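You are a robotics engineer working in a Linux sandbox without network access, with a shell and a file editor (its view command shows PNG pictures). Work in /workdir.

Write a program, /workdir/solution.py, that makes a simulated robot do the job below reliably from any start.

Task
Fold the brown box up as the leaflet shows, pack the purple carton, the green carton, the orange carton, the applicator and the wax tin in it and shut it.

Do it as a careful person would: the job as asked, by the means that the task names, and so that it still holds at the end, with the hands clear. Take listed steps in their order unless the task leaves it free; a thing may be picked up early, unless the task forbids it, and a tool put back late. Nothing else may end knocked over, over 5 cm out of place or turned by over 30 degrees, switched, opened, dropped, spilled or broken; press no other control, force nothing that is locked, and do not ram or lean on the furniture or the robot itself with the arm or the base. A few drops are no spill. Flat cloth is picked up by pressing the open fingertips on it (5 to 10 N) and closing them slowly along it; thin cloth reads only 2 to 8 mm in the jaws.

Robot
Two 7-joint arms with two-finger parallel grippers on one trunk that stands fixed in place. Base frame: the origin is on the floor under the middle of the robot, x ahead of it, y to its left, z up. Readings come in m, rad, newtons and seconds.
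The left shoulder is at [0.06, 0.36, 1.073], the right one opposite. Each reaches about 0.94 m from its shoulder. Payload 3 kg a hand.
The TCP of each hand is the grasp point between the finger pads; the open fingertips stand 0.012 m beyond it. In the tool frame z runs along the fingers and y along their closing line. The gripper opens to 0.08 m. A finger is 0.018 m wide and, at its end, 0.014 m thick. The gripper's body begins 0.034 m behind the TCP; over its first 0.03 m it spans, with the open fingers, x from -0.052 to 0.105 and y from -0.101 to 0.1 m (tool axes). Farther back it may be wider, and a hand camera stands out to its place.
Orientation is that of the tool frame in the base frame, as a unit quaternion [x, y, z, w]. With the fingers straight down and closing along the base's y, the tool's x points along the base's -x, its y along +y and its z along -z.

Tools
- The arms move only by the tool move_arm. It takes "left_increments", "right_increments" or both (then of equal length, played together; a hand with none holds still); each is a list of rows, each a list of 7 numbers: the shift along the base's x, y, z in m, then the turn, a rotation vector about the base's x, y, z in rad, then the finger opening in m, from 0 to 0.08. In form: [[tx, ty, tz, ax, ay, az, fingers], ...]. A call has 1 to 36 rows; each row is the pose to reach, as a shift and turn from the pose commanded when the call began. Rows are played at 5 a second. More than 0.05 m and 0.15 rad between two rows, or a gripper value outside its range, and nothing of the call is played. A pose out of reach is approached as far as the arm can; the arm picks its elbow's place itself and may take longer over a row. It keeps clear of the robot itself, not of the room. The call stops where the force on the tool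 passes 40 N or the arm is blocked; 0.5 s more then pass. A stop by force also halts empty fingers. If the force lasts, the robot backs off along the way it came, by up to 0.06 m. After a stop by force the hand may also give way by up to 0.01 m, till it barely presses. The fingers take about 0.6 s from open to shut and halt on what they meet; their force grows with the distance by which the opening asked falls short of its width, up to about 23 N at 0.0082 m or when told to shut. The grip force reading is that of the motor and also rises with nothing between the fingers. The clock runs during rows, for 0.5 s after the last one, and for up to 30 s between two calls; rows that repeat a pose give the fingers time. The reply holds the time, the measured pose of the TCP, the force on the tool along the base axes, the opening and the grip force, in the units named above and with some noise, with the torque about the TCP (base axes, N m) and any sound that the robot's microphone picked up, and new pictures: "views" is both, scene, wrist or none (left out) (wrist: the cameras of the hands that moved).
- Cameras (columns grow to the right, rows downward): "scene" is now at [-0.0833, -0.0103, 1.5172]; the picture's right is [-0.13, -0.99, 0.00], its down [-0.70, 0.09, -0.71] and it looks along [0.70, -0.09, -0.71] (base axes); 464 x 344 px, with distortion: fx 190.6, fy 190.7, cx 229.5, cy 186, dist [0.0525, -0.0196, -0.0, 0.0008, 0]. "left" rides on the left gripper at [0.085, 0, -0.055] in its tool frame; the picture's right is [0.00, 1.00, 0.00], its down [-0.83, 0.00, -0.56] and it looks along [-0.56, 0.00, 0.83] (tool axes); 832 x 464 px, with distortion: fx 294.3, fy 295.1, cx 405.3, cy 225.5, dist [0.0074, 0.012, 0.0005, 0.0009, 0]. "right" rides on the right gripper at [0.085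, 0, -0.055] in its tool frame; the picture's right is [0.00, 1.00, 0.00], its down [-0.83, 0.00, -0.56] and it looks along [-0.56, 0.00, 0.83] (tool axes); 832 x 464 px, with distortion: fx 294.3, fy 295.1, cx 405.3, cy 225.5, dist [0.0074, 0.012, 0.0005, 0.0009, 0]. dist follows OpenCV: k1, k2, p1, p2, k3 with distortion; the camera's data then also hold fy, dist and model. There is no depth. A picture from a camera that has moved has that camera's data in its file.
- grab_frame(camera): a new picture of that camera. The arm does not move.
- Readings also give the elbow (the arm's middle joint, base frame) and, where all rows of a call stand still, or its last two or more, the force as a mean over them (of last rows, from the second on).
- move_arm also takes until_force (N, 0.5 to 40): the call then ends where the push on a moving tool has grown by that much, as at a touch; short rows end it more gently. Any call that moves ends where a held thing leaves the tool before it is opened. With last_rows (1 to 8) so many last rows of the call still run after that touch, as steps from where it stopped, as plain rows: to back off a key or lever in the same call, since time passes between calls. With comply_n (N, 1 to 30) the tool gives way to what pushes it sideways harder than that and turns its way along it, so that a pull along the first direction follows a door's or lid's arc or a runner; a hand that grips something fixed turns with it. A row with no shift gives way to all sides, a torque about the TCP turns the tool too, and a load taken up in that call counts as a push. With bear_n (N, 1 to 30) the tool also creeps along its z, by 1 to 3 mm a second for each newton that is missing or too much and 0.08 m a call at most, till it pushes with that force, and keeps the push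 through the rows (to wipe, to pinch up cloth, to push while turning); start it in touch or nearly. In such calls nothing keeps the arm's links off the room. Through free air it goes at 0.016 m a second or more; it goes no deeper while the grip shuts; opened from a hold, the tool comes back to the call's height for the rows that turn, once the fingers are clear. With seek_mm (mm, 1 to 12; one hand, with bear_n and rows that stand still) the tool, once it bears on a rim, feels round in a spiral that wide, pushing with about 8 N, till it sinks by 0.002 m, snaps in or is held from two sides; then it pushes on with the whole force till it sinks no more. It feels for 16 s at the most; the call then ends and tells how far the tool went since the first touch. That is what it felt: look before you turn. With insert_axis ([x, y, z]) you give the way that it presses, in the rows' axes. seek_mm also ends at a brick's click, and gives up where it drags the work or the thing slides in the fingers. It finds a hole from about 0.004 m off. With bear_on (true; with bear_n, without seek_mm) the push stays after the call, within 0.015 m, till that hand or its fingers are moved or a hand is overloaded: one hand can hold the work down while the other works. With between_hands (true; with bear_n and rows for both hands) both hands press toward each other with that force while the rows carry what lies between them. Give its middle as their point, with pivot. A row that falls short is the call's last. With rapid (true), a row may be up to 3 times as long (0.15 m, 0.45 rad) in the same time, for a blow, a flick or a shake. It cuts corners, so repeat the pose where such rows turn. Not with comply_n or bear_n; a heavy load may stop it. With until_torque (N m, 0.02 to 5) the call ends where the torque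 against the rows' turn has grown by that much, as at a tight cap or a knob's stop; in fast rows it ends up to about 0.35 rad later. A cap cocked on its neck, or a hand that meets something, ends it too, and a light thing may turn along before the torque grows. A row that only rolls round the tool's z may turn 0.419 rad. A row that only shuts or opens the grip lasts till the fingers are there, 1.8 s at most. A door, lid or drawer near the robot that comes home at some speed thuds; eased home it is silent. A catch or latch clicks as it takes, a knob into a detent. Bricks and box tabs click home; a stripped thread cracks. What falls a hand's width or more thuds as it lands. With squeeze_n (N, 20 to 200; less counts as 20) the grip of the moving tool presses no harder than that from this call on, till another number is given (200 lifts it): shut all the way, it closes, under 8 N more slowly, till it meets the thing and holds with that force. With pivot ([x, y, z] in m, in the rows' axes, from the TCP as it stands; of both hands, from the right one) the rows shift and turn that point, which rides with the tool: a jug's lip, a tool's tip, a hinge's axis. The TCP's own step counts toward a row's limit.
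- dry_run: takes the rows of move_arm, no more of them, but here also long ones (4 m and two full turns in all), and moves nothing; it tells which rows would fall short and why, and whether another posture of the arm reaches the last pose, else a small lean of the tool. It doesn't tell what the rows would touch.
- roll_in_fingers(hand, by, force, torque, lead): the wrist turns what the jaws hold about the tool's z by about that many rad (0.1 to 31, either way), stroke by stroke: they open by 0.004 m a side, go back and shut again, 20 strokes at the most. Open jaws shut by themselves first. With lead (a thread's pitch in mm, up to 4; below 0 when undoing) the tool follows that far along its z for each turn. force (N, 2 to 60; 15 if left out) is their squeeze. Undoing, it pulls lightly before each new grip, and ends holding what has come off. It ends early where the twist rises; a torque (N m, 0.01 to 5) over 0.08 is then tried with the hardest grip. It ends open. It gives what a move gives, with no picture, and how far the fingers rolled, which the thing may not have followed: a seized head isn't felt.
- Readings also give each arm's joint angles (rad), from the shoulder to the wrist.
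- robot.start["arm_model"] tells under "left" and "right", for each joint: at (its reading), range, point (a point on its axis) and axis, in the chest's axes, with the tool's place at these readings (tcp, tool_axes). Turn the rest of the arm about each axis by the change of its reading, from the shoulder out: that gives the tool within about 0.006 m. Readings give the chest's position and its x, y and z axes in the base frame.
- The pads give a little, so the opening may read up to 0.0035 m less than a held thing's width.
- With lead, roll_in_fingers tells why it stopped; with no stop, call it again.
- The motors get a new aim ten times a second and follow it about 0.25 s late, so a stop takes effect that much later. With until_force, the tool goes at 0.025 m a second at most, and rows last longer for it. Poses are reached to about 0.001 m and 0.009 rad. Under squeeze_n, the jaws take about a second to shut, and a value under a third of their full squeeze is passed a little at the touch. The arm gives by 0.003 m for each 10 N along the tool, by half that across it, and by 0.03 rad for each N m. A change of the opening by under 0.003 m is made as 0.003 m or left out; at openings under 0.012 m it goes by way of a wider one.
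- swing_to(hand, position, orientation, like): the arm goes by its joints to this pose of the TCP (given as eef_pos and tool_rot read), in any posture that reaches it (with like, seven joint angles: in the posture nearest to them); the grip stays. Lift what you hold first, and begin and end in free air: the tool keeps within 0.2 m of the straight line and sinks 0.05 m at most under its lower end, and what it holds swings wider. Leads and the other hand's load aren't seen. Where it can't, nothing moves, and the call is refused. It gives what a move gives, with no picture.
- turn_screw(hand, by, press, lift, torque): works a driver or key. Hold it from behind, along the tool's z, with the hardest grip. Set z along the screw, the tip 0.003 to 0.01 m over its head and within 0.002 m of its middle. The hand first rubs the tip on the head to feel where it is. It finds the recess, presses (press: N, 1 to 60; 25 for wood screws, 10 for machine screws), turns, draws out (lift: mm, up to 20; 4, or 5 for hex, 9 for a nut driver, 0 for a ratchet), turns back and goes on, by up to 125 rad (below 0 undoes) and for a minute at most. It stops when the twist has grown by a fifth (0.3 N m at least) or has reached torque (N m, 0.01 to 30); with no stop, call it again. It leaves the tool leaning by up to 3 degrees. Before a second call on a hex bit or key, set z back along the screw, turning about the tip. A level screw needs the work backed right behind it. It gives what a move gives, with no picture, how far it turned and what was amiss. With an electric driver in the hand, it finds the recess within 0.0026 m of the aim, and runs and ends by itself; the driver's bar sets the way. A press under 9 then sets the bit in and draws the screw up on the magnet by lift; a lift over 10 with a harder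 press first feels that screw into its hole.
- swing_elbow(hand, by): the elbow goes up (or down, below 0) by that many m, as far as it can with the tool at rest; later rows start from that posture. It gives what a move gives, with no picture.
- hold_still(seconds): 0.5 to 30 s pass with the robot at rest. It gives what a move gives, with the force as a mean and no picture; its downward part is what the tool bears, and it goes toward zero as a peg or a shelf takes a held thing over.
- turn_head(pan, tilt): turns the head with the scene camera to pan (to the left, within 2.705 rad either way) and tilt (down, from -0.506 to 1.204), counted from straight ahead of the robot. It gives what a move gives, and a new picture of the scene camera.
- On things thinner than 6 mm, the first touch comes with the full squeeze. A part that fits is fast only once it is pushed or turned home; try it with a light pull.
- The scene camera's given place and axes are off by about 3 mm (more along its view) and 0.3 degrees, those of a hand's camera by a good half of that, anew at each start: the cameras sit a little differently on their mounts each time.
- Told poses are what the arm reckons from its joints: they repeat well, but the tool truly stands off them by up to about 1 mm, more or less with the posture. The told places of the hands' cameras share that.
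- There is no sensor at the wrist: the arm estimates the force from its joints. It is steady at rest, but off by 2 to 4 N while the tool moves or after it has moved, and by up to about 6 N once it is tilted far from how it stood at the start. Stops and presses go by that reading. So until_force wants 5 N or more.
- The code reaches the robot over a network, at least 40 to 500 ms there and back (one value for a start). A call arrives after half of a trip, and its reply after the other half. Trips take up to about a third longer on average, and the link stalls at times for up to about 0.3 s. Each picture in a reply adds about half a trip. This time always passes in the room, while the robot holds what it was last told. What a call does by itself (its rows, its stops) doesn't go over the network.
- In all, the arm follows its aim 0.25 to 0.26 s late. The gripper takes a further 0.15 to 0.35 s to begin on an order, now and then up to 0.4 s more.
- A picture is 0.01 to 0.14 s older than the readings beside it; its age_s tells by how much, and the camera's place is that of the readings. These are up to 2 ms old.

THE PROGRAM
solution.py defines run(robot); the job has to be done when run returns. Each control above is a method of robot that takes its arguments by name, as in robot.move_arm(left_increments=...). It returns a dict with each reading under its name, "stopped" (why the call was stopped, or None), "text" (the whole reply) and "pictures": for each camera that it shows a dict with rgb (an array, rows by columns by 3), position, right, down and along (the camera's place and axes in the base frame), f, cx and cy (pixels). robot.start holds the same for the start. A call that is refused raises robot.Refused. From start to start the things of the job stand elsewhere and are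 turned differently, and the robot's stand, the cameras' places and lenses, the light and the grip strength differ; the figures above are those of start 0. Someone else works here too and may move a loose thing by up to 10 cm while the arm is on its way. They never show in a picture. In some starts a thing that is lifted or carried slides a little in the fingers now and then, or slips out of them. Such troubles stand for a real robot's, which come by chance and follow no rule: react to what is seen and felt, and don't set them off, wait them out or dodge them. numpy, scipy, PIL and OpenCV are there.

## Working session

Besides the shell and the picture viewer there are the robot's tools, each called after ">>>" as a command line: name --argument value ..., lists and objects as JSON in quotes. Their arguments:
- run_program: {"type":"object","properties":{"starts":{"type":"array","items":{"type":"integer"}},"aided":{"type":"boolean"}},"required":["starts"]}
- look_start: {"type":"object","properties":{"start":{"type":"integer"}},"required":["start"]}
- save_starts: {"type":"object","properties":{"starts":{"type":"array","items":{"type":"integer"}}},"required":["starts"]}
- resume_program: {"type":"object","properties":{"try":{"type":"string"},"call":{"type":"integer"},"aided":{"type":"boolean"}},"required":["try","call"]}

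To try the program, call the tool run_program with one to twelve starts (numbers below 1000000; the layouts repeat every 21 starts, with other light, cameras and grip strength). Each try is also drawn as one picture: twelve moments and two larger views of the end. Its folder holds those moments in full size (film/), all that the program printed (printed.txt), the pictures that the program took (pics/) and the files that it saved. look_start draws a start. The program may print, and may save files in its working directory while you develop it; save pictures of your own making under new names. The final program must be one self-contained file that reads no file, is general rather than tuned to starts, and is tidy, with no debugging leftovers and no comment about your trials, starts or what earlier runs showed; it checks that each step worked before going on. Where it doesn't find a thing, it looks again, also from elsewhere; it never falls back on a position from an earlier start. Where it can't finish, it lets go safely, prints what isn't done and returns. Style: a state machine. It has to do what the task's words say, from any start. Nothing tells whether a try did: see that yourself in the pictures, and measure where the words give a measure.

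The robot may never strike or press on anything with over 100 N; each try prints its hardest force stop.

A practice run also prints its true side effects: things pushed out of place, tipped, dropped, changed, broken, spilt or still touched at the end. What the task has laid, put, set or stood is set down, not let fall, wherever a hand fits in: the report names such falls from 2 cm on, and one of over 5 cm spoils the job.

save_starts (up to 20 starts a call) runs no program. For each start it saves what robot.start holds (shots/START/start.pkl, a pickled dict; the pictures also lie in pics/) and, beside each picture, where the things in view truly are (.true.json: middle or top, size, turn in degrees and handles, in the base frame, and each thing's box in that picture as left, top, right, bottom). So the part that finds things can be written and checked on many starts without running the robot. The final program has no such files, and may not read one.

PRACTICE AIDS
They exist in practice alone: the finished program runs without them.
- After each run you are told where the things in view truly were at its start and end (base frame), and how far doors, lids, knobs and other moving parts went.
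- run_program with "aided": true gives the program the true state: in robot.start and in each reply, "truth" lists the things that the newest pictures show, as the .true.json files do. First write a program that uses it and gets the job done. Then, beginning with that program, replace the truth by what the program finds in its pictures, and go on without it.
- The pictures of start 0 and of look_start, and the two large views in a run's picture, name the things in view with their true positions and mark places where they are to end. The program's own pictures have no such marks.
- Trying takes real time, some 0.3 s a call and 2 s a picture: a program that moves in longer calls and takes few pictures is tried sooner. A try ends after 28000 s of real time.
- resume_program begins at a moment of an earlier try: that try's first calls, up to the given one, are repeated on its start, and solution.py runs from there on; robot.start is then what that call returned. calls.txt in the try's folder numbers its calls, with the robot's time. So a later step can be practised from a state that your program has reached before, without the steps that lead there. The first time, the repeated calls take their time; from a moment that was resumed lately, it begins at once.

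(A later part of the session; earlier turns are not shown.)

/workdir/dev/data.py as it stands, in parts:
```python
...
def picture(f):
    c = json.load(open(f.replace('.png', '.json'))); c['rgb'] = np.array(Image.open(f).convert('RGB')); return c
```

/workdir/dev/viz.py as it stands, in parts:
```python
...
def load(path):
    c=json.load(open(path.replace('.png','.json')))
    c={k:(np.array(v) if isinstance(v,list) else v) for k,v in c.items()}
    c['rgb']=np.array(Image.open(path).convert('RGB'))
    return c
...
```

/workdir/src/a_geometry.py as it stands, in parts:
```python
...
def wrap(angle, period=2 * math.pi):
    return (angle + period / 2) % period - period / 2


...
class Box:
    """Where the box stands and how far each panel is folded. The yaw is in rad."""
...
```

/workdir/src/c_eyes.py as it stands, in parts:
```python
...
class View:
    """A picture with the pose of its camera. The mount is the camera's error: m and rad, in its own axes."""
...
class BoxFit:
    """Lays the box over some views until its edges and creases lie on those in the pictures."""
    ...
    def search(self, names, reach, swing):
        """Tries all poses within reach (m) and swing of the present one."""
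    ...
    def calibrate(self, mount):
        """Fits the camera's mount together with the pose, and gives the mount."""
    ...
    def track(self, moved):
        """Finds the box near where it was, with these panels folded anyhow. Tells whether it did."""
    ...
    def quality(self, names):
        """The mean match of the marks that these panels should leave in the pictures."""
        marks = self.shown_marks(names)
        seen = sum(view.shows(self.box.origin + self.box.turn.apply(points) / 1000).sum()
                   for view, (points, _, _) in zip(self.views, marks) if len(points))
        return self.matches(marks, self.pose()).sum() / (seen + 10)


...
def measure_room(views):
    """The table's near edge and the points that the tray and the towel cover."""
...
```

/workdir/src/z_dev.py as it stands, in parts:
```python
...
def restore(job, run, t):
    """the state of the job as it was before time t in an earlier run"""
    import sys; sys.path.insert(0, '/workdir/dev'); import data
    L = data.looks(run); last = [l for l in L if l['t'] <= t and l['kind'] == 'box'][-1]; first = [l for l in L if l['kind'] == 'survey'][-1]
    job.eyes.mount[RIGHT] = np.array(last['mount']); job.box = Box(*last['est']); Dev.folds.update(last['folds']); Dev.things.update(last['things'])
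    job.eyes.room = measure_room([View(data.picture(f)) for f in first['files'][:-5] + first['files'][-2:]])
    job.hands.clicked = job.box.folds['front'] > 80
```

```bash
cd /workdir; sed -n '770,952p' runs/101_start34/calls.txt | awk '{printf "%s:%s%s ", $1,$2, ($4=="move_arm"?"":"("substr($4,1,2)")")} END {print ""}' | fold -w 200; ls runs/101_start34/pics | tail -44 | tr '\n' ' '; echo; sed -n '640,760p' runs/101_start84/calls.txt | awk '{printf "%s:%s%s ", $1,$2, ($4=="move_arm"?"":"("substr($4,1,2)")")} END {print ""}' | fold -w 200; grep -n "def look" -A42 src/c_eyes.py
```

```text
770:1999.2 771:2002.5 772:2004.2 773:2005.5 774:2006.3 775:2008.8 776:2012.8 777:2015.4 778:2018.9 779:2022.3 780:2022.5(gr) 781:2026.4 782:2026.5(gr) 783:2033.8 784:2034.0(gr) 785:2035.4 786:2038.5 7
87:2040.3 788:2041.5 789:2042.7 790:2045.0 791:2050.6 792:2053.2 793:2055.1 794:2055.2(gr) 795:2059.2 796:2059.3(gr) 797:2067.2 798:2067.3(gr) 799:2071.3 800:2071.4(gr) 801:2078.6 802:2079.9 803:2081.
2 804:2082.0 805:2086.2 806:2092.3 807:2094.1 808:2099.9 809:2103.1 810:2107.8 811:2112.5 812:2115.5 813:2118.9 814:2122.2 815:2123.8 816:2124.9 817:2125.7 818:2127.0 819:2132.8 820:2138.3(sw) 821:214
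0.5 822:2140.7(gr) 823:2144.6 824:2144.8(gr) 825:2153.5 826:2154.8 827:2156.0 828:2156.9 829:2160.9 830:2166.9 831:2168.8 832:2174.6 833:2177.7 834:2181.9 835:2186.1 836:2189.2 837:2193.5 838:2198.0 8
39:2199.8 840:2200.9 841:2201.8 842:2203.0 843:2208.9 844:2215.8(sw) 845:2218.1 846:2218.2(gr) 847:2222.1 848:2222.3(gr) 849:2230.8 850:2238.6 851:2239.4 852:2245.1(ho) 853:2247.7 854:2249.4 855:2249.
5(gr) 856:2253.4 857:2253.6(gr) 858:2262.0 859:2263.0 860:2265.7 861:2266.7 862:2269.8 863:2273.2 864:2277.6 865:2280.9 866:2281.0(gr) 867:2285.0 868:2285.1(gr) 869:2293.6 870:2294.8 871:2296.1 872:22
96.9 873:2301.2 874:2307.3 875:2309.1 876:2314.9 877:2317.9 878:2322.4 879:2324.3 880:2325.7 881:2326.9 882:2328.2 883:2329.5 884:2330.7 885:2331.8 886:2332.8 887:2334.7 888:2335.9 889:2341.7 890:2347
.2(sw) 891:2350.4 892:2350.6(gr) 893:2354.6 894:2354.7(gr) 895:2363.2 896:2371.0 897:2371.9 898:2377.5(ho) 899:2380.1 900:2381.8 901:2381.9(gr) 902:2385.9 903:2386.0(gr) 904:2392.4 905:2395.1 906:2399
.5 907:2403.1 908:2403.2(gr) 909:2407.2 910:2407.3(gr) 911:2416.1 912:2417.3 913:2418.5 914:2419.4 915:2423.4 916:2429.5 917:2431.3 918:2437.1 919:2440.2 920:2444.6 921:2446.5 922:2448.0 923:2449.3 92
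4:2450.5 925:2451.8 926:2453.0 927:2454.1 928:2455.1 929:2456.9 930:2458.2 931:2464.2 932:2470.3(sw) 933:2473.5 934:2473.7(gr) 935:2477.6 936:2477.8(gr) 937:2486.0 938:2493.9 939:2494.7 940:2500.4(ho)
 941:2503.0 942:2504.7 943:2504.8(gr) 944:2508.7 945:2508.9(gr) 946:2516.9 947:2517.9 948:2520.6 949:2521.6 950:2524.5 951:2527.7 952:2532.2 
833_left.json 833_left.png 844_right.json 844_right.png 847_right.json 847_right.png 849_right.json 849_right.png 859_right.json 859_right.png 861_right.json 861_right.png 863_right.json 863_right.png 865_right.json 865_right.png 888_right.json 888_right.png 890_right.json 890_right.png 912_right.json 912_right.png 914_right.json 914_right.png 921_right.json 921_right.png 924_right.json 924_right.png 933_right.json 933_right.png 935_right.json 935_right.png 959_right.json 959_right.png 961_right.json 961_right.png 969_right.json 969_right.png 971_right.json 971_right.png 976_right.json 976_right.png 978_right.json 978_right.png 
640:1699.4 641:1699.5(gr) 642:1701.5 643:1701.6(gr) 644:1703.7 645:1706.7 646:1708.4 647:1709.6 648:1710.4 649:1712.6 650:1716.6 651:1719.3 652:1722.8 653:1726.9 654:1727.0(gr) 655:1730.9 656:1731.0(g
r) 657:1738.3 658:1738.4(gr) 659:1739.8 660:1742.8 661:1744.5 662:1745.7 663:1746.8 664:1748.4 665:1754.2 666:1756.8 667:1759.2 668:1759.3(gr) 669:1763.2 670:1763.3(gr) 671:1771.3 672:1774.7 673:1774.
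8(gr) 674:1776.8 675:1779.8 676:1781.6 677:1782.8 678:1783.6 679:1785.8 680:1789.5 681:1792.2 682:1795.6 683:1799.1 684:1799.2(gr) 685:1803.1 686:1803.2(gr) 687:1810.3 688:1810.4(gr) 689:1811.7 690:18
14.7 691:1816.5 692:1817.7 693:1818.9 694:1821.1 695:1826.9 696:1829.7 697:1831.7 698:1831.8(gr) 699:1835.7 700:1835.8(gr) 701:1844.1 702:1844.2(gr) 703:1848.1 704:1848.2(gr) 705:1855.2 706:1856.4 707
:1857.6 708:1858.4 709:1862.9 710:1869.0 711:1870.8 712:1876.5 713:1879.5 714:1883.9 715:1885.7 716:1887.3 717:1888.5 718:1889.7 719:1890.9 720:1892.1 721:1893.1 722:1894.1 723:1896.0 724:1897.2 725:1
903.1 726:1908.1(sw) 727:1911.3 728:1911.5(gr) 729:1915.3 730:1915.4(gr) 731:1924.1 732:1931.9 733:1932.7 734:1938.3(ho) 735:1940.9 736:1942.6 737:1942.7(gr) 738:1946.5 739:1946.7(gr) 740:1952.8 741:1
955.4 742:1959.8 
493:    def look(self, box, focus, moved):
494-        """The box as it stands now. The views centre on the focus, a Y of the box."""
495-        self.arms.park(LEFT)
496-        if self.arms.cramped(RIGHT):
497-            self.arms.park(RIGHT)
498-        for places in (((-70, 80, (0, -1)), (80, -40, (-1, 0))), ((60, 130, (0, -1)), (-80, 0, (1, 0)))):
499-            self.views = [self.view_box(box, x, focus + y, heading) for x, y, heading in places]
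500-            fit = BoxFit(self.views, box)
501-            if fit.track(moved):
502-                return fit.box
503-        raise Setback('the box is not found')
504-
505-    def find_good(self, name, views, box, near=None):
506-        tray = cv2.convexHull(np.float32(self.room.tray))
507-
508-        def floor_at(spot):
509-            if cv2.pointPolygonTest(tray, (float(spot[0]), float(spot[1])), False) > 0:
510-                return TABLE + 0.004
511-            return TABLE + CARD / 1000 * box.holds([*spot[:2], TABLE])
512-
513-        def possible(spot):
514-            return (self.room.edge < spot[0] < 1.0 and -0.6 < spot[1] < 0.36
515-                    and (near is None or np.linalg.norm(spot[:2] - near[:2]) < 0.07))
516-
517-        return GoodFit(views, name).find(possible, floor_at)
518-
519-    def goods_showing(self, box):
520-        """The goods that the latest views show in the box."""
521-        goods = (self.find_good(name, self.views, box) for name in GOODS)
522-        return [good for good in goods if good and box.holds(good.foot)]
523-
524-    def find_goods(self, box, packed):
525-        """All the goods, in the latest views of the box or else in new ones of the tray.
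526-
527-        A good that was seen packed is still there if another one now hides it.
528-        """
529-        goods = {name: self.find_good(name, self.views, box) for name in GOODS}
530-        seen = [good.foot for good in goods.values() if good]
531-        for good in packed:
532-            if not goods[good.name] and any(np.linalg.norm(foot - good.foot) < 0.03 for foot in seen):
533-                goods[good.name] = good
534-        x, y = self.room.tray.mean(0)
535-        for position in ((x - 0.1, y), (x - 0.2, y - 0.15), (x - 0.15, y + 0.12), None):
```

```bash
cd /workdir; ls runs/101_start34/pics/*_right.png | tail -26 | xargs -n1 basename | tr '\n' ' '; python3 - <<'E'
from PIL import Image, ImageDraw
import glob
fs=sorted(glob.glob('/workdir/runs/101_start34/pics/*_right.png'))
import json
for f in fs[-24:]: print(f[-13:], json.load(open(f[:-4]+'.json')).get('time_s'), end='; ')
sel=fs[-20:-8]
W=Image.new('RGB',(3*640,4*357))
for i,f in enumerate(sel):
    im=Image.open(f).resize((640,357)); ImageDraw.Draw(im).text((5,5),f[-13:],fill='yellow'); W.paste(im,(i%3*640,i//3*357))
W.save('/workdir/tmp/a.png')
E
```

```text
808_right.png 810_right.png 816_right.png 826_right.png 828_right.png 844_right.png 847_right.png 849_right.png 859_right.png 861_right.png 863_right.png 865_right.png 888_right.png 890_right.png 912_right.png 914_right.png 921_right.png 924_right.png 933_right.png 935_right.png 959_right.png 961_right.png 969_right.png 971_right.png 976_right.png 978_right.png 816_right.png None; 826_right.png None; 828_right.png None; 844_right.png None; 847_right.png None; 849_right.png None; 859_right.png None; 861_right.png None; 863_right.png None; 865_right.png None; 888_right.png None; 890_right.png None; 912_right.png None; 914_right.png None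; 921_right.png None; 924_right.png None; 933_right.png None; 935_right.png None; 959_right.png None; 961_right.png None; 969_right.png None; 971_right.png None; 976_right.png None; 978_right.png None; 
```

View /workdir/tmp/a.png

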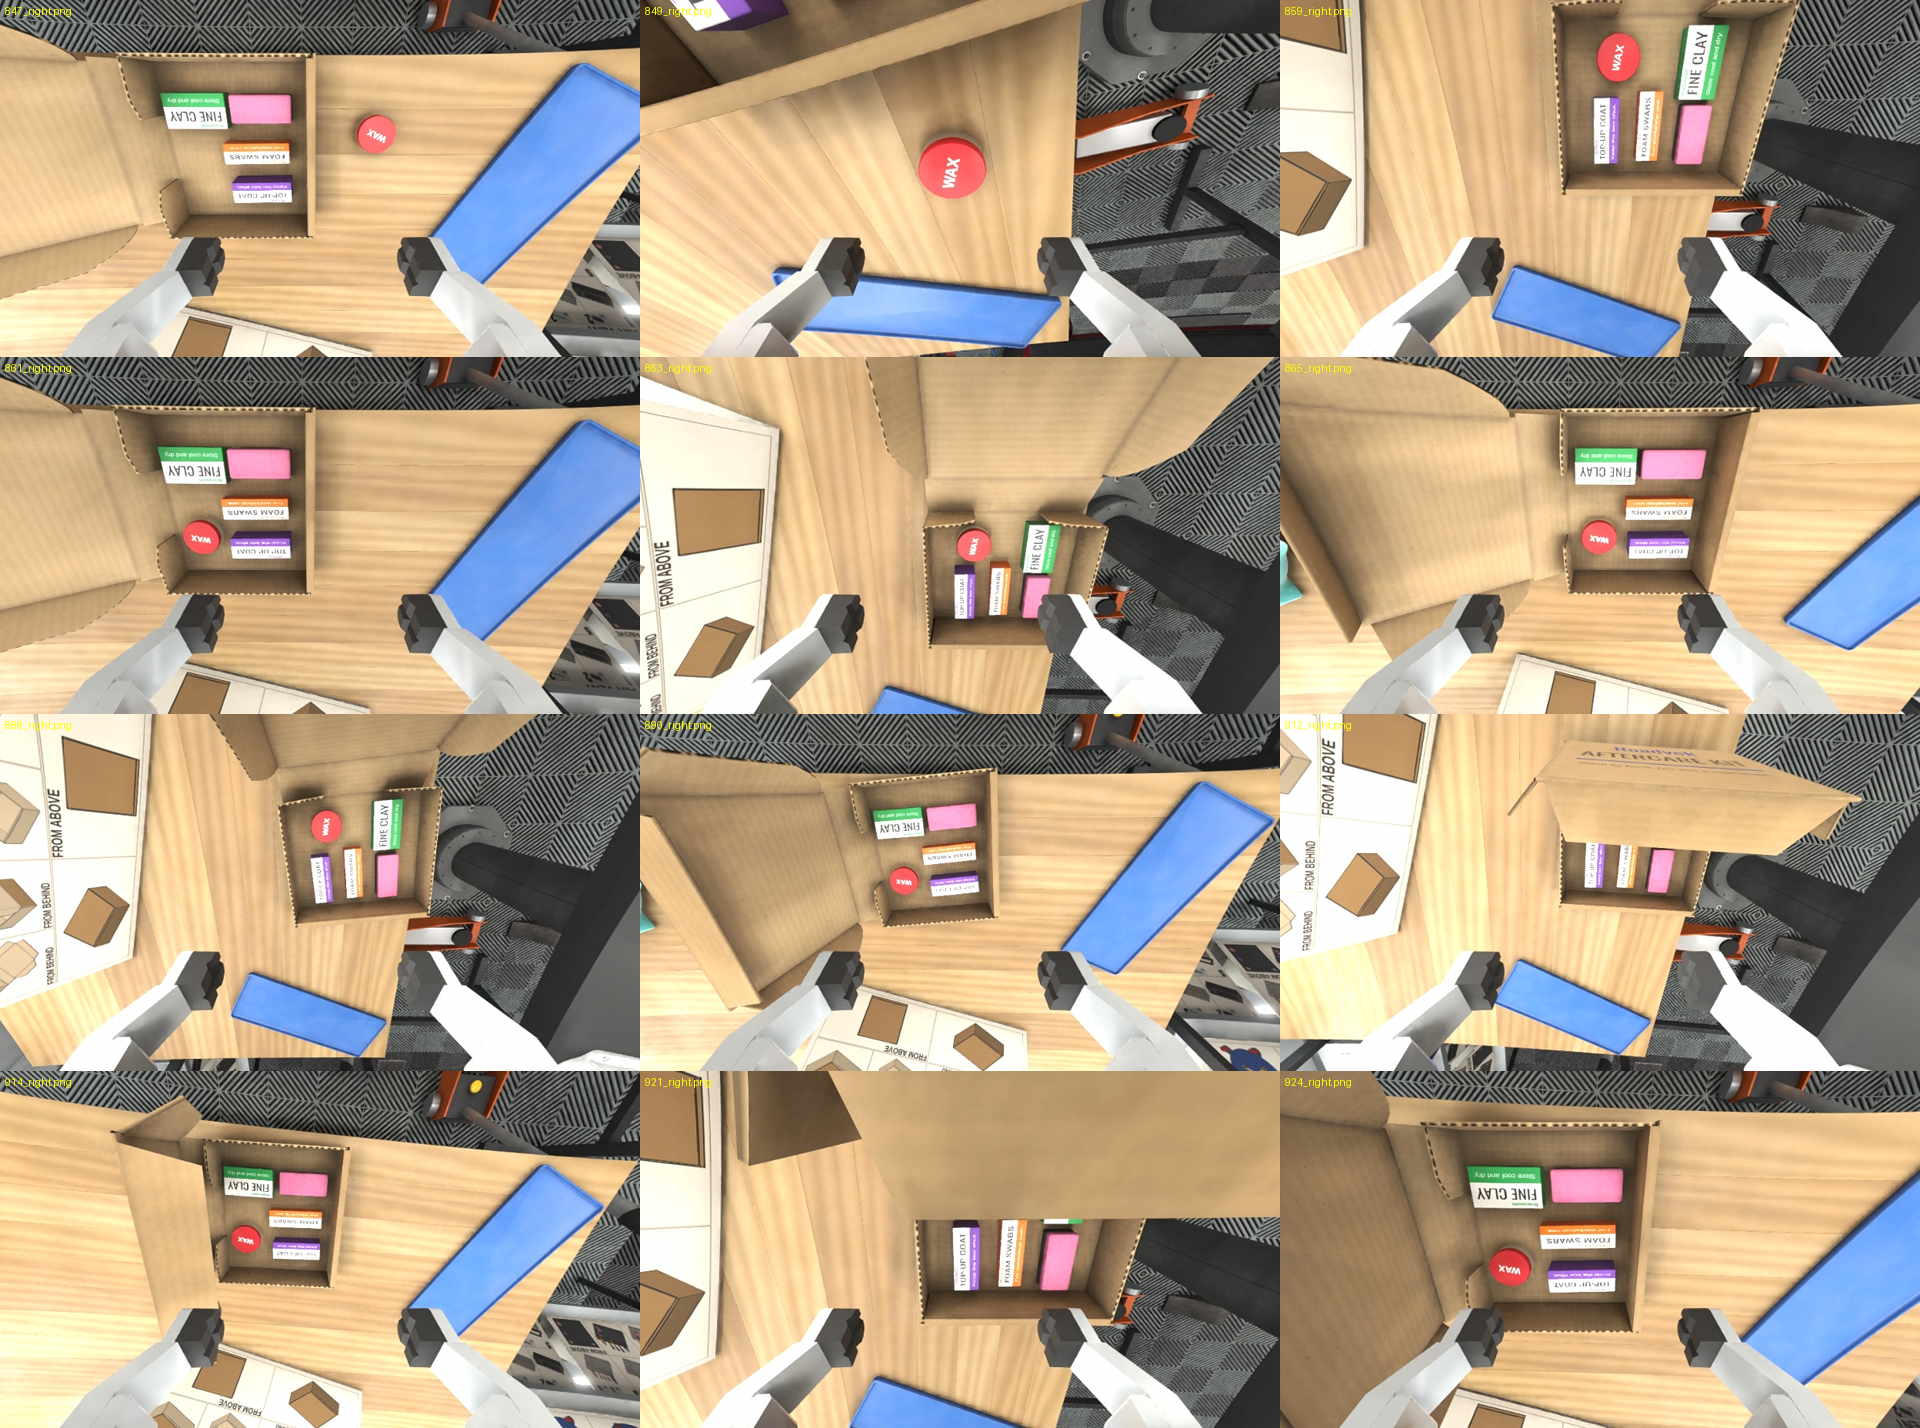

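```bash
cd /workdir; sed -n '1,325p' src/c_eyes.py
```

```text
# ---------------------------------------------------------------------------- pictures

STEP, LINE = 0, 1       # the kinds of mark: a step in colour, a dark line
DIRECTIONS = 12
COLOURS = {             # range of hue and least depth of colour
    'wax tin': (-15, 13, 0.4), 'applicator': (13, 48, 0.19), 'purple carton': (45, 92, 0.25),
    'tray': (100, 160, 0.3), 'towel': (160, 205, 0.3), 'green carton': (190, 250, 0.25),
    'orange carton': (-60, -15, 0.48), 'wood': (-100, -54, 0.14),
}


def bell(across, width, along, length=5):
    weights = np.exp(-0.5 * (across / width) ** 2 - 0.5 * (along / length) ** 2).astype(np.float32)
    return weights / weights.sum()


class View:
    """A picture with the pose of its camera. The mount is the camera's error: m and rad, in its own axes."""

    FOCUS = 0.27    # the mount's error turns the camera about the point this far ahead
    WOOD = (0.13, -0.29)    # the logarithms of the wood's red and blue over its green, in white light
    FINGER = np.array([(0.34, 0.24), (0.64, 0.24), (1.3, 0.9), (0.55, 0.9), (0.34, 0.56)])

    def __init__(self, picture, mount=np.zeros(6)):
        axes = np.array([picture[axis] for axis in ('right', 'down', 'along')], float)
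        self.told = np.array(picture['position'], float), axes
        self.lens = np.array([[picture['f'], 0, picture['cx']], [0, picture['fy'], picture['cy']], [0, 0, 1]])
        self.rgb, inside = (cv2.undistort(image, self.lens, np.array(picture['dist'], float))
                            for image in (picture['rgb'], np.full(picture['rgb'].shape[:2], 255, np.uint8)))
        for side in (-1, 1):
            finger = self.FINGER * [side, 1] * self.lens.diagonal()[:2] + self.lens[:2, 2]
            cv2.fillPoly(inside, [finger.astype(np.int32)], 0)
        self.free = cv2.erode(inside, np.ones((9, 9)), borderValue=0) > 250
        self.remount(mount)

    def remount(self, mount):
        position, axes = self.told
        self.axes = Rot.from_rotvec(mount[3:]).as_matrix() @ axes
        self.position = position + mount[:3] @ axes + self.FOCUS * (axes[2] - self.axes[2])

    def project(self, points):
        seen = (points - self.position) @ (self.lens @ self.axes).T
        return seen[..., :2] / np.maximum(seen[..., 2:], 1e-3)

    def from_above(self, image, xs, ys):
        """An image of this view redrawn on the table top: rows along x, columns along y."""
        pixels = self.project(np.stack(np.broadcast_arrays(xs[:, None], ys[None, :], TABLE), -1)).astype(np.float32)
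        return cv2.remap(image.astype(np.uint8), pixels[..., 0], pixels[..., 1], cv2.INTER_NEAREST) > 0

    def spot(self, pixel, z):
        """The point at this height that a pixel shows."""
        ray = np.linalg.solve(self.lens @ self.axes, [*pixel, 1])
        return self.position + ray * (z - self.position[2]) / min(ray[2], -1e-3)

    def brown(self):
        """The pixels that show wood or card."""
        hue, saturation, value = cv2.split(cv2.cvtColor(cv2.blur(self.rgb, (5, 5)), cv2.COLOR_RGB2HSV))
        warm = self.free & (hue > 5) & (hue < 34) & (saturation > 25) & (value > 50)
        return warm & (saturation > 0.55 * np.percentile(saturation[warm], 85)) if warm.sum() > 5000 else self.free

    def colours(self):
        """The hue and the depth of each pixel's colour. The wood tells the colour of the light."""
        rgb = cv2.GaussianBlur(self.rgb, (3, 3), 0)
        log, clipped = np.log(rgb + np.float32(8)), rgb[..., 0] > 250
        log[clipped & (rgb[..., 1] < 220), 0] += 0.12
        chroma = log[..., [0, 2]] - log[..., [1]]
        wood = self.brown & ~clipped if (self.brown & ~clipped).sum() > 3000 else self.brown
        red, blue = cv2.split(chroma - np.median(chroma[wood], 0) + np.float32(self.WOOD))
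        return np.degrees(np.arctan2(blue, red)), np.hypot(red, blue)

    def painted(self, name):
        """The pixels that have the colour of this thing."""
        (hue, depth), (least, most, palest) = self.colours, COLOURS[name]
        return ((hue - least) % 360 < most - least) & (depth > palest) & self.free

    def marks(self):
        """How much each pixel looks like a mark, by kind and direction: sharp maps and spread ones."""
        log = np.log(self.rgb.astype(np.float32) + 12)
        sharp, spread = np.zeros((2, 2, DIRECTIONS, *self.free.shape), np.float32)
        x, y = np.meshgrid(np.arange(-12, 13), np.arange(-12, 13))
        for k in range(DIRECTIONS):
            c, s = cosd(180 * k / DIRECTIONS), sind(180 * k / DIRECTIONS)
            along, across = x * c + y * s, y * c - x * s
            steps = cv2.filter2D(log, -1, across * (bell(across, 0.8, along) / 0.64 - bell(across, 2.2, along) / 6.9))
            usual = steps[::3, ::3][self.brown[::3, ::3]]
            size = np.linalg.norm(usual, axis=1)
            noise = np.linalg.cholesky(np.cov(usual[size <= np.percentile(size, 90)].T) + np.eye(3) * 0.0004 ** 2)
            step = (cv2.transform(steps, np.linalg.inv(noise)) ** 2).sum(2) / 9
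            darker = cv2.filter2D(log[..., 1], -1, bell(across, 4, along) - bell(across, 1.6, along))
            for kind, strength in ((STEP, step), (LINE, (np.maximum(darker, 0) / 0.012) ** 2)):
                mark = np.log1p(np.minimum(strength, 30))
                sharp[kind, k] = (mark - cv2.filter2D(mark, -1, bell(across, 4.5, along, 2))) * self.free
                wide = cv2.dilate(sharp[kind, k], np.ones((5, 5)))
                spread[kind, k] = (wide - cv2.blur(wide, (25, 25))) * self.free
        return sharp, spread

    def match(self, points, tangents, kinds, spread=False):
        """How well marks at these places in the room fit the picture."""
        if not points.size:
            return np.atleast_2d(points[..., 0])
        pixels = self.project(points)
        run = self.project(points + 0.002 * tangents) - pixels
        direction = np.rint(np.arctan2(run[..., 1], run[..., 0]) * DIRECTIONS / math.pi) % DIRECTIONS
        height, width = self.free.shape
        rows = np.clip(pixels[..., 1], 0, height - 1) + (kinds * DIRECTIONS + direction) * height
        maps = self.marks[spread].reshape(-1, width)
        return cv2.remap(maps, *(np.atleast_2d(a).astype(np.float32) for a in (pixels[..., 0], rows)), cv2.INTER_LINEAR)

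    def shows(self, points):
        pixels = np.clip(self.project(points), 0, np.array(self.free.shape[::-1]) - 1)
        column, row = np.moveaxis(pixels.astype(int), -1, 0)
        return self.free[row, column]


# ---------------------------------------------------------------------------- the box in the pictures

Marks = collections.namedtuple('Marks', 'points tangents kinds shown')
SLOTS = {               # dark lines: the slots for the tabs, and the gaps round the lid once it is shut
    'base': [((38, -85.3), (75, -85.3)), ((-38, -85.3), (-75, -85.3))],
    'lid': [((99.7, 150), (99.7, 315)), ((-99.7, 150), (-99.7, 315)), ((-95, 319.3), (95, 319.3))],
}


def pieces(start, end):
    """The middles and directions of short pieces of a line in the flat blank."""
    run = np.subtract(end, start)
    count = max(1, round(np.linalg.norm(run) / 13))
    shares = (np.arange(count) + 0.5) / count
    return [(*(start + share * run), *unit(run)) for share in shares if np.linalg.norm(run) > 6]


def blank_lines():
    """For each panel, the pieces of its cut edges, of its crease and of its slots."""
    lines = {}
    for name, panel in PANELS.items():
        children = [child.outline for child in PANELS.values() if child.parent == name]
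        cuts = []
        for start, end in zip(panel.outline, panel.outline[1:]):
            for piece in pieces(start, end):
                inside = (cv2.pointPolygonTest(np.float32(child), piece[:2], True) for child in children)
                if name != 'base' and max(inside, default=-9) < -1:
                    cuts.append(piece)
        crease = pieces(panel.outline[-1], panel.outline[0]) if panel.parent else []
        slots = [piece for start, end in SLOTS.get(name, []) for piece in pieces(start, end)]
        lines[name] = [np.array(found).reshape(-1, 4) for found in (cuts, crease, slots)]
    return lines


LINES = blank_lines()


def hidden(points, eye, frames):
    """Which of the points lie behind a panel, seen from the eye."""
    behind = np.zeros(points.shape[:2], bool)
    for name, (turn, shift) in frames.items():
        source, target = ((p - shift[:, None]) @ turn - [0, 0, CARD / 2] for p in (eye, points))
        share = target[..., 2:] / (target[..., 2:] - source[..., 2:] + 1e-9)
        hit = (target + share * (source - target))[..., :2]
        corners = cv2.convexHull(np.float32(PANELS[name].outline))[:, 0]
        inward = (np.roll(corners, -1, 0) - corners) @ [[0, 1], [-1, 0]]
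        within = (hit @ inward.T > (corners * inward).sum(1)).all(-1)
        behind |= within & (share[..., 0] > 0) & (share[..., 0] < 1) & (np.abs(target[..., 2]) > 2.2)
    return behind


def box_marks(folds, names, eye):
    """The marks that these panels leave in a picture taken from the eye, all in the box's axes."""
    frames, parts = panel_frames(folds), []
    sources = {name: (eye - shift[:, None]) @ turn for name, (turn, shift) in frames.items()}
    count = max(np.size(fold) for fold in folds.values())

    def add(lines, height, kind, shown, inward=0.0):
        flat = np.column_stack([lines[:, :2], np.full(len(lines), height)]) - inward
        points = np.broadcast_to(flat @ np.swapaxes(turn, 1, 2) + shift[:, None], (count, len(lines), 3))
        tangents = np.broadcast_to(lines[:, 2:] @ np.swapaxes(turn, 1, 2)[:, :2], points.shape)
        parts.append((points, tangents, np.full(points.shape[:2], kind), np.broadcast_to(shown, points.shape[:2])))

    for name in names:
        (turn, shift), (cuts, crease, slots), panel = frames[name], LINES[name], PANELS[name]
        inner_face = sources[name][..., 2] > CARD / 2
        middle = np.mean(panel.outline, 0)
        normals = cuts[:, [3, 2]] * [1, -1]
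        normals *= np.sign(((cuts[:, :2] - middle) * normals).sum(1, keepdims=True))
        sight = sources[name] - np.column_stack([cuts[:, :2], np.zeros(len(cuts))])
        cut_face = (sight[..., :2] * normals).sum(-1) > 0.3 * np.linalg.norm(sight, axis=-1)
        add(cuts, CARD, STEP, inner_face | cut_face)
        add(cuts, 0, STEP, ~inner_face | cut_face)
        add(slots, CARD / 2, LINE, inner_face if name == 'base' else turn[:, 2, 2:] < -0.99)
        if panel.parent:
            fold = np.reshape(folds[name], (-1, 1))
            corner = np.tan(np.radians(np.minimum(fold, 100) / 2))[..., None] * CARD / 2 * [*panel.outward, 0]
            groove = inner_face & (sources[panel.parent][..., 2] > CARD / 2)
            add(crease, CARD, LINE, groove, -corner)
            add(crease, CARD, STEP, groove & (fold > 25), -corner)
            add(crease, 0, STEP, ~inner_face & (fold > 25), corner / 2)
    points, tangents, kinds, shown = (np.concatenate(part, 1) for part in zip(*parts))
    return Marks(points, tangents, kinds, shown & ~hidden(points, eye, frames))


def family(*names):
    """These panels and all that hang on them."""
    found = list(names)
    for name in HINGED:
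        if PANELS[name].parent in found and name not in found:
            found.append(name)
    return found


def climb(score, start, spans, rounds=4):
    """Raises the score by scanning one coordinate after the other, over ever shorter spans."""
    best = np.array(start, float)
    for shrink in 0.55 ** np.arange(rounds):
        for step in np.diag(spans) * shrink / 5:
            best = max((best + k * step for k in (0, -1, 1, -2, 2, -3, 3, -4, 4, -5, 5)), key=score)
    return best


class BoxFit:
    """Lays the box over some views until its edges and creases lie on those in the pictures."""

    FAIR = 0.45     # the least quality of a fit that is believed

    def __init__(self, views, box):
        self.views, self.box = views, Box(*box.origin[:2], box.yaw, box.folds)

    def pose(self):
        return np.array([*self.box.origin[:2], self.box.yaw])

    def shown_marks(self, names, every=1):
        found = [box_marks(self.box.folds, names, self.box.local(view.position)) for view in self.views]
        return [[part[marks.shown][::every] for part in marks[:3]] for marks in found]

    def matches(self, marks, poses, spread=False):
        """For each pose (x, y, yaw) of the box, the match of each mark."""
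        poses = np.atleast_2d(poses)
        turns = Rot.from_euler('z', -poses[:, 2:]).as_matrix()
        origins = np.column_stack([poses[:, :2], np.full(len(poses), TABLE)])[:, None]
        return np.hstack([view.match(points @ turns / 1000 + origins, tangents @ turns, kinds, spread)
                          for view, (points, tangents, kinds) in zip(self.views, marks)])

    def search(self, names, reach, swing):
        """Tries all poses within reach (m) and swing of the present one."""
        shifts = np.arange(-reach, reach + 0.001, 0.004)
        grid = np.stack(np.meshgrid(shifts, shifts, [0.0]), -1).reshape(-1, 3) + self.pose()
        marks, peaks = self.shown_marks(names, 3), []
        for turn in np.radians(np.arange(-swing, swing + 0.1, 1.5)):
            scores = self.matches(marks, grid + [0, 0, turn], True).sum(1)
            peaks += [(scores[k], *(grid[k] + [0, 0, turn])) for k in np.argsort(scores)[-2:]]
        marks = self.shown_marks(names)

        def score(pose):
            return self.matches(marks, pose).sum()

        best = max((climb(score, peak[1:], [0.004, 0.004, 0.018]) for peak in sorted(peaks)[-5:]), key=score)
        self.box = Box(*best, self.box.folds)

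    def polish(self):
        marks = self.shown_marks(PANELS)
        best = climb(lambda pose: self.matches(marks, pose).sum(), self.pose(), [0.001, 0.001, 0.005], 3)
        self.box = Box(*best, self.box.folds)

    def calibrate(self, mount):
        """Fits the camera's mount together with the pose, and gives the mount."""
        marks = self.shown_marks(PANELS)

        def score(values):
            for view in self.views:
                view.remount(values[3:])
            return self.matches(marks, values[:3]).sum() - ((values[3:] / 0.003) ** 2).sum()

        best = np.concatenate([self.pose(), mount])
        for _ in range(2):
            best = climb(score, best, [0.004, 0.004, 0.012] + [0.005] * 3 + [0.006] * 3, 5)
        score(best)
        self.box = Box(*best[:3], self.box.folds)
        return best[3:]

    def scan(self, names, stiffness):
        """Tries all folds of one panel or two. Each degree away from the present fold costs the stiffness."""
        step = 1 if len(names) == 1 else 3
        grids = np.meshgrid(*(self.box.folds[name] + np.arange(-135, 135, step) for name in names))
        possible = np.all([(grid > -9) & (grid < 125) for grid in grids], 0)
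        tried = {name: grid[possible] for name, grid in zip(names, grids)}
        scores = -stiffness * sum(np.minimum(np.abs(folds - self.box.folds[name]), 30) for name, folds in tried.items())
        turn = self.box.turn.as_matrix().T
        for view in self.views:
            marks = box_marks({**self.box.folds, **tried}, family(*names), self.box.local(view.position))
            match = view.match(marks.points @ turn / 1000 + self.box.origin, marks.tangents @ turn, marks.kinds)
            scores = scores + (match * marks.shown).sum(1)
        self.box.folds.update({name: float(folds[np.argmax(scores)]) for name, folds in tried.items()})

    def track(self, moved):
        """Finds the box near where it was, with these panels folded anyhow. Tells whether it did."""
        still = [name for name in PANELS if name not in family(*moved)]
        chains = [[PANELS[name].parent, name] for name in moved if PANELS[name].parent in moved]
        before = self.box
        ajar = [(PANELS, 0.024, 6, gape) for gape in (16, 26, 8) if 'lid' in moved]
        for names, reach, swing, gape in ((still, 0.048, 12, 0), (PANELS, 0.048, 12, 0), *ajar, (still, 0.16, 42, 0)):
            self.box = Box(*before.origin[:2], before.yaw, {**before.folds, 'lid': before.folds['lid'] - gape})
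            self.search(names, reach, swing)
            if self.quality(names) > self.FAIR:
                for group in chains + [[name] for name in moved]:
                    self.scan(group, 0.03)
                self.polish()
                for name in HINGED:
                    self.scan([name], 0.1 if name in moved else 1.5)
                self.polish()
                if min(self.quality(PANELS), self.quality(family(*moved) or PANELS)) > self.FAIR:
                    return True
        return False

    def quality(self, names):
        """The mean match of the marks that these panels should leave in the pictures."""
        marks = self.shown_marks(names)
        seen = sum(view.shows(self.box.origin + self.box.turn.apply(points) / 1000).sum()
                   for view, (points, _, _) in zip(self.views, marks) if len(points))
        return self.matches(marks, self.pose()).sum() / (seen + 10)


# ---------------------------------------------------------------------------- the goods in the pictures
```

```bash
cd /workdir; sed -n '425,504p' src/c_eyes.py; cat dev/data.py; sed -n '140,260p' src/a_geometry.py
```

```text
    grid = np.stack(np.meshgrid(xs, ys, indexing='ij'), -1)
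    tray = towel = np.zeros(grid.shape[:2], bool)
    edges = []
    for view in views:
        tray = tray | largest_patch(view.from_above(view.painted('tray'), xs, ys) & (ys > -0.25))
        towel = towel | largest_patch(view.from_above(view.painted('towel'), xs, ys) & (ys < -0.35))
        wood = view.from_above(view.brown, xs, ys).astype(np.uint8)
        first = cv2.morphologyEx(wood, cv2.MORPH_OPEN, np.ones((7, 7))).argmax(0)
        in_sight = view.from_above(view.free, xs, ys)[first - 3, np.arange(len(ys))]
        edges += list(xs[first[(first > 2) & in_sight & (xs[first] < view.position[0])]])
    if len(edges) < 50 or tray.sum() < 2000:
        raise Setback("the table's edge or the tray is not in sight")
    counts = np.convolve(np.histogram(edges, xs - 0.001)[0], np.ones(3), 'same')
    return Room(xs[np.argmax(counts)], grid[tray], grid[towel])


class Eyes:
    """Takes the wrist cameras where they see best and finds the box and the goods."""

    AHEAD = np.array([1.0, 0, 0])

    def __init__(self, arms):
        self.arms = arms
        self.mount = {LEFT: np.zeros(6), RIGHT: np.zeros(6)}
        self.room = None
        self.views = []     # the latest views of the box

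    def view(self, hand):
        return View(self.arms.picture(hand), self.mount[hand])

    def view_from(self, hand, position, heading, slant=22):
        """Takes the hand's camera to a position, slanted from the vertical towards the heading."""
        turn = tool_turn(heading * sind(slant - 34) - UP * cosd(slant - 34), -heading)
        tip = position + turn.apply([-0.085, 0, 0.055 + TIP])
        while stretch(hand, tip, turn) > REACH - 0.015:
            tip += unit((SHOULDER[hand] - tip) * [1, 1, 0]) * 0.005
        self.arms.travel(hand, tip, turn, 80, height=tip[2])
        return self.view(hand)

    def view_box(self, box, x, y, heading):
        position = box.point(x, y, 0)
        position[2] = max(TABLE + 0.25, box.top() + 0.14)
        return self.view_from(RIGHT, position, box.way(*heading, 0))

    def survey(self):
        """Finds the flat blank, fits the right camera's mount to it and measures the room."""
        wide = []
        for y in (-0.25, -0.05, -0.45):
            wide.append(self.view_from(RIGHT, np.array([0.6, y, TABLE + 0.33]), self.AHEAD, 14))
            fit = BoxFit(wide, Box(0.7, -0.2, math.pi))
            fit.search(PANELS, 0.22, 42)
            if fit.quality(PANELS) > fit.FAIR:
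                break
        else:
            raise Setback('the blank is not in sight')
        close = [self.view_box(fit.box, *place) for place in ((80, 60, (-1, 0)), (0, 60, (0, -1)), (-80, 60, (1, 0)))]
        close.append(self.view_from(RIGHT, np.array([0.6, fit.box.origin[1] - 0.33, TABLE + 0.3]), self.AHEAD, 14))
        fit = BoxFit(close, fit.box)
        fit.search(PANELS, 0.012, 3)
        self.mount[RIGHT] = fit.calibrate(np.zeros(6))
        if fit.quality(PANELS) < 0.7:
            self.mount[RIGHT] = np.zeros(6)
            raise Setback('the blank does not lie still')
        self.arms.park(RIGHT)
        left = self.view_from(LEFT, np.array([0.6, 0.1, TABLE + 0.33]), self.AHEAD, 16)
        self.room = measure_room([*wide, close[-1], left])
        return fit.box

    def look(self, box, focus, moved):
        """The box as it stands now. The views centre on the focus, a Y of the box."""
        self.arms.park(LEFT)
        if self.arms.cramped(RIGHT):
            self.arms.park(RIGHT)
        for places in (((-70, 80, (0, -1)), (80, -40, (-1, 0))), ((60, 130, (0, -1)), (-80, 0, (1, 0)))):
            self.views = [self.view_box(box, x, focus + y, heading) for x, y, heading in places]
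            fit = BoxFit(self.views, box)
            if fit.track(moved):
                return fit.box
        raise Setback('the box is not found')

"""looks of earlier runs with their pictures"""
import json, glob, numpy as np
from PIL import Image
def looks(run):
    d = sorted(glob.glob(f'/workdir/runs/{run}*'))[0]
    meta = [(f, json.load(open(f))) for f in sorted(glob.glob(d + '/pics/*.json'), key=lambda f: int(f.split('/')[-1].split('_')[0])) if 'true' not in f]
    out, k = [], 0
    for l in open(d + '/looks.jsonl'):
        L = json.loads(l); L['files'] = []
        for cam, pos in L['pics']:
            while not (cam in meta[k][0].split('/')[-1] and np.abs(np.subtract(meta[k][1]['position'], pos)).max() < 2e-4): k += 1
            L['files'].append(meta[k][0].replace('.json', '.png')); k += 1
        out.append(L)
    return out
def picture(f):
    c = json.load(open(f.replace('.png', '.json'))); c['rgb'] = np.array(Image.open(f).convert('RGB')); return c
FRONT_EARS = ['far front ear', 'near front ear']
BACK_EARS = ['near back ear', 'far back ear']
WINGS = ['near wing', 'far wing']


class Box:
    """Where the box stands and how far each panel is folded. The yaw is in rad."""

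    def __init__(self, x, y, yaw, folds=None):
        self.origin = np.array([x, y, TABLE])
        self.yaw = yaw
        self.turn = Rot.from_euler('z', yaw)
        self.folds = dict(folds or dict.fromkeys(HINGED, 0.0))

    def point(self, x, y, z):
        return self.origin + self.turn.apply([x, y, z]) / 1000

    def way(self, x, y, z):
        return self.turn.apply([x, y, z])

    def local(self, point):
        return self.turn.inv().apply(np.asarray(point) - self.origin) * 1000

    def holds(self, point):
        """Whether the point lies over the box's floor."""
        x, y, _ = self.local(point)
        return abs(x) < 100 and abs(y) < 88

    def lid_point(self, back, lid, x, along, below=0.0):
        """A point of the lid, given the folds of the back wall and of the lid."""
        slope = back + lid
        return self.point(x, 91.5 + 53 * cosd(back) + along * cosd(slope) - below * sind(slope),
                          1.5 + 53 * sind(back) + along * sind(slope) + below * cosd(slope))

    def top(self):
        """The height of the box's highest point."""
        frames = panel_frames(self.folds)
        return TABLE + max((np.array(PANELS[name].outline) @ turn[0, 2, :2] + shift[0, 2]).max()
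                           for name, (turn, shift) in frames.items()) / 1000


def panel_frames(folds):
    """The turns and shifts that take each panel from the flat blank to the folded box.

    A fold may be an array of angles; all turns and shifts are stacks.
    """
    frames = {'base': (np.eye(3)[None], np.zeros((1, 3)))}
    for name in HINGED:
        panel = PANELS[name]
        pivot = np.array([*panel.hinge, CARD / 2])
        fold = Rot.from_rotvec(np.outer(np.radians(folds[name]), np.cross([*panel.outward, 0], UP))).as_matrix()
        turn, shift = frames[panel.parent]
        frames[name] = (turn @ fold, shift + (turn @ (pivot - fold @ pivot)[..., None])[..., 0])
    return frames


class Crease:
    """The upright plane across a crease that lies on the table: mm outward from it and mm up."""

    WIDTH = {'near side': 53, 'far side': 53, 'near wing': 45, 'far wing': 45, 'flap': 45,
             'ridge': 58.5, 'front': 53}

    def __init__(self, box, name, x=0.0, most=90, table_edge=0.0):
        panel = PANELS[name]
        self.origin = box.point(panel.hinge[0] + x, panel.hinge[1], 0)
        self.outward = box.way(*panel.outward, 0)
        self.along = box.way(abs(panel.outward[1]), abs(panel.outward[0]), 0)
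        self.width = self.WIDTH[name]
        self.fold = box.folds[name] + (box.folds['inner'] if name == 'ridge' else 0)
        self.most = most    # the fold that a stroke should reach
        self.buckles = name == 'ridge' and self.fold < 6    # a hard pinch would crack the next crease instead
        self.overhangs = self.point(self.width, 0)[0] < table_edge - 0.02

    def point(self, out, up):
        return self.origin + (self.outward * out + UP * up) / 1000

    def local(self, point):
        return np.array([(point - self.origin) @ self.outward, point[2] - TABLE]) * 1000

    def turn(self, roll):
        """A hand that closes across the crease, its outer finger raised by the roll."""
        return tool_turn(sind(roll) * self.outward - cosd(roll) * UP, self.along)

    def stance(self, inset, roll, gap, height=CARD):
        """The pose whose inner finger stands so far inside the crease."""
        half = gap / 2 + 9
        return self.point(half * cosd(roll) - inset, height + half * sind(roll)), self.turn(roll)

    def edge_in_hand(self, inset, fold, roll):
        """The panel's edge as seen from the inner fingertip: across the jaws and up the fingers."""
        out = inset + self.width * cosd(fold) + 1.5 * sind(fold)
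        up = self.width * sind(fold) - 1.5 * cosd(fold) - 1.5
        return out * cosd(roll) + up * sind(roll), up * cosd(roll) - out * sind(roll)

    def gap_at(self, inset, fold, roll):
        """The opening at which the outer finger touches the panel."""
        if fold < 90 + roll:
            return self.edge_in_hand(inset, fold, roll)[0] - 9
        return (inset * sind(fold) + 1.5 + 1.5 * cosd(fold)) / sind(fold - roll) - 9

    def inset_for(self, roll):
        """The inset at which the outer finger of the open hand touches the panel's edge."""
        return (89 / cosd(roll) - self.width * cosd(self.fold) - 1.5 * sind(self.fold)
                - (self.width * sind(self.fold) - CARD) * tand(roll))
```

```bash
cd /workdir; cat > dev/off.py <<'E'
"""state of a final-build run from its pictures"""
import sys, glob; sys.path.insert(0,'/workdir'); sys.path.insert(0,'/workdir/dev')
import data
def files(run): return sorted([f for f in glob.glob(f'/workdir/runs/{run}/pics/*.png') if not f.split('/')[-1].startswith('000')], key=lambda f:int(f.split('/')[-1].split('_')[0]))
def survey(S, run):
    F=files(run); k=[i for i,f in enumerate(F) if 'left' in f][0]
    V=[S.View(data.picture(f)) for f in F[:k+1]]
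    wide,close,left=V[:k-4],V[k-4:k],V[k]
    fit=S.BoxFit(wide,S.Box(.7,-.2,S.math.pi)); fit.search(S.PANELS,.22,42)
    fit=S.BoxFit(close,fit.box); fit.search(S.PANELS,.012,3); m=fit.calibrate(S.np.zeros(6))
    return m, S.measure_room([*wide,close[-1],left])
def views(S, run, ns, m): return [S.View(data.picture(f'/workdir/runs/{run}/pics/{n:03d}_right.png'),m) for n in ns]
def show(S, box): return f'({box.origin[0]:.4f},{box.origin[1]:.4f},{S.math.degrees(S.wrap(box.yaw-S.math.pi)):+.1f}) '+' '.join(f'{n}={v:.0f}' for n,v in box.folds.items())
E
cat > tmp/o34.py <<'E'
import sys; sys.path.insert(0,'/workdir/dev'); import off, solution as S, numpy as np, math
run='101_start34'; m,room=off.survey(S,run); print(m.round(4), room.edge)
f=dict.fromkeys(S.HINGED,90.); f.update({'back':33,'lid':3,'flap':101,'near wing':54,'far wing':49,'near back ear':84,'far back ear':84})
box=S.Box(.64,-.19,math.pi,f)
def tr(ns,box,moved):
    fit=S.BoxFit(off.views(S,run,ns,m),box); ok=fit.track(moved); print(ns,ok,round(fit.quality(S.PANELS),2),off.show(S,fit.box).replace('near ','n').replace('far ','f')); return fit.box
box=tr((859,861),box,['back','lid','flap','near wing','far wing']); box=tr((863,865),box,[])
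box.folds.update(back=60.,lid=25.); box=tr((888,890),box,['back','lid'])
box.folds.update(back=60.,lid=25.); box=tr((912,914),box,['back','lid'])
E
python3 tmp/o34.py; ls runs/101_start36/pics/*.png | xargs -n1 basename | tr '\n' ' '
```

```text
[ 0.0009  0.0003  0.0002 -0.0023 -0.0001  0.0004] 0.518
(859, 861) True 0.88 (0.6270,-0.1886,+0.4) front=99 ridge=90 inner=90 back=30 lid=-1 flap=101 nside=90 nwing=52 nfront ear=86 nback ear=85 fside=88 fwing=54 ffront ear=96 fback ear=85
(863, 865) True 0.89 (0.6270,-0.1889,+0.4) front=99 ridge=90 inner=90 back=30 lid=-1 flap=101 nside=89 nwing=52 nfront ear=86 nback ear=87 fside=88 fwing=54 ffront ear=95 fback ear=85
(888, 890) True 0.94 (0.6286,-0.1791,+5.8) front=89 ridge=90 inner=90 back=41 lid=28 flap=98 nside=89 nwing=60 nfront ear=85 nback ear=87 fside=88 fwing=55 ffront ear=95 fback ear=86
(912, 914) True 0.69 (0.6405,-0.1862,+2.0) front=89 ridge=98 inner=90 back=90 lid=91 flap=98 nside=92 nwing=59 nfront ear=85 nback ear=87 fside=89 fwing=50 ffront ear=93 fback ear=86
000_left.png 000_right.png 000_scene.png 002_right.png 005_right.png 007_right.png 010_right.png 014_right.png 020_left.png 025_right.png 028_right.png 046_right.png 048_right.png 059_right.png 062_right.png 079_right.png 081_right.png 090_right.png 093_right.png 111_right.png 114_right.png 125_right.png 128_right.png 147_right.png 149_right.png 158_right.png 160_right.png 179_right.png 181_right.png 198_right.png 200_right.png 216_right.png 218_right.png 232_right.png 234_right.png 248_right.png 250_right.png 260_right.png 263_right.png 272_right.png 274_right.png 285_right.png 287_right.png 296_right.png 298_right.png 306_right.png 308_right.png 318_right.png 320_right.png 330_right.png 332_right.png 341_right.png 343_right.png 352_right.png 354_right.png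 368_right.png 370_right.png 395_right.png 397_right.png 436_right.png 438_right.png 472_right.png 474_right.png 509_right.png 511_right.png 545_right.png 547_right.png 581_right.png 583_right.png 617_right.png 619_right.png 653_right.png 655_right.png 689_right.png 691_right.png 
```

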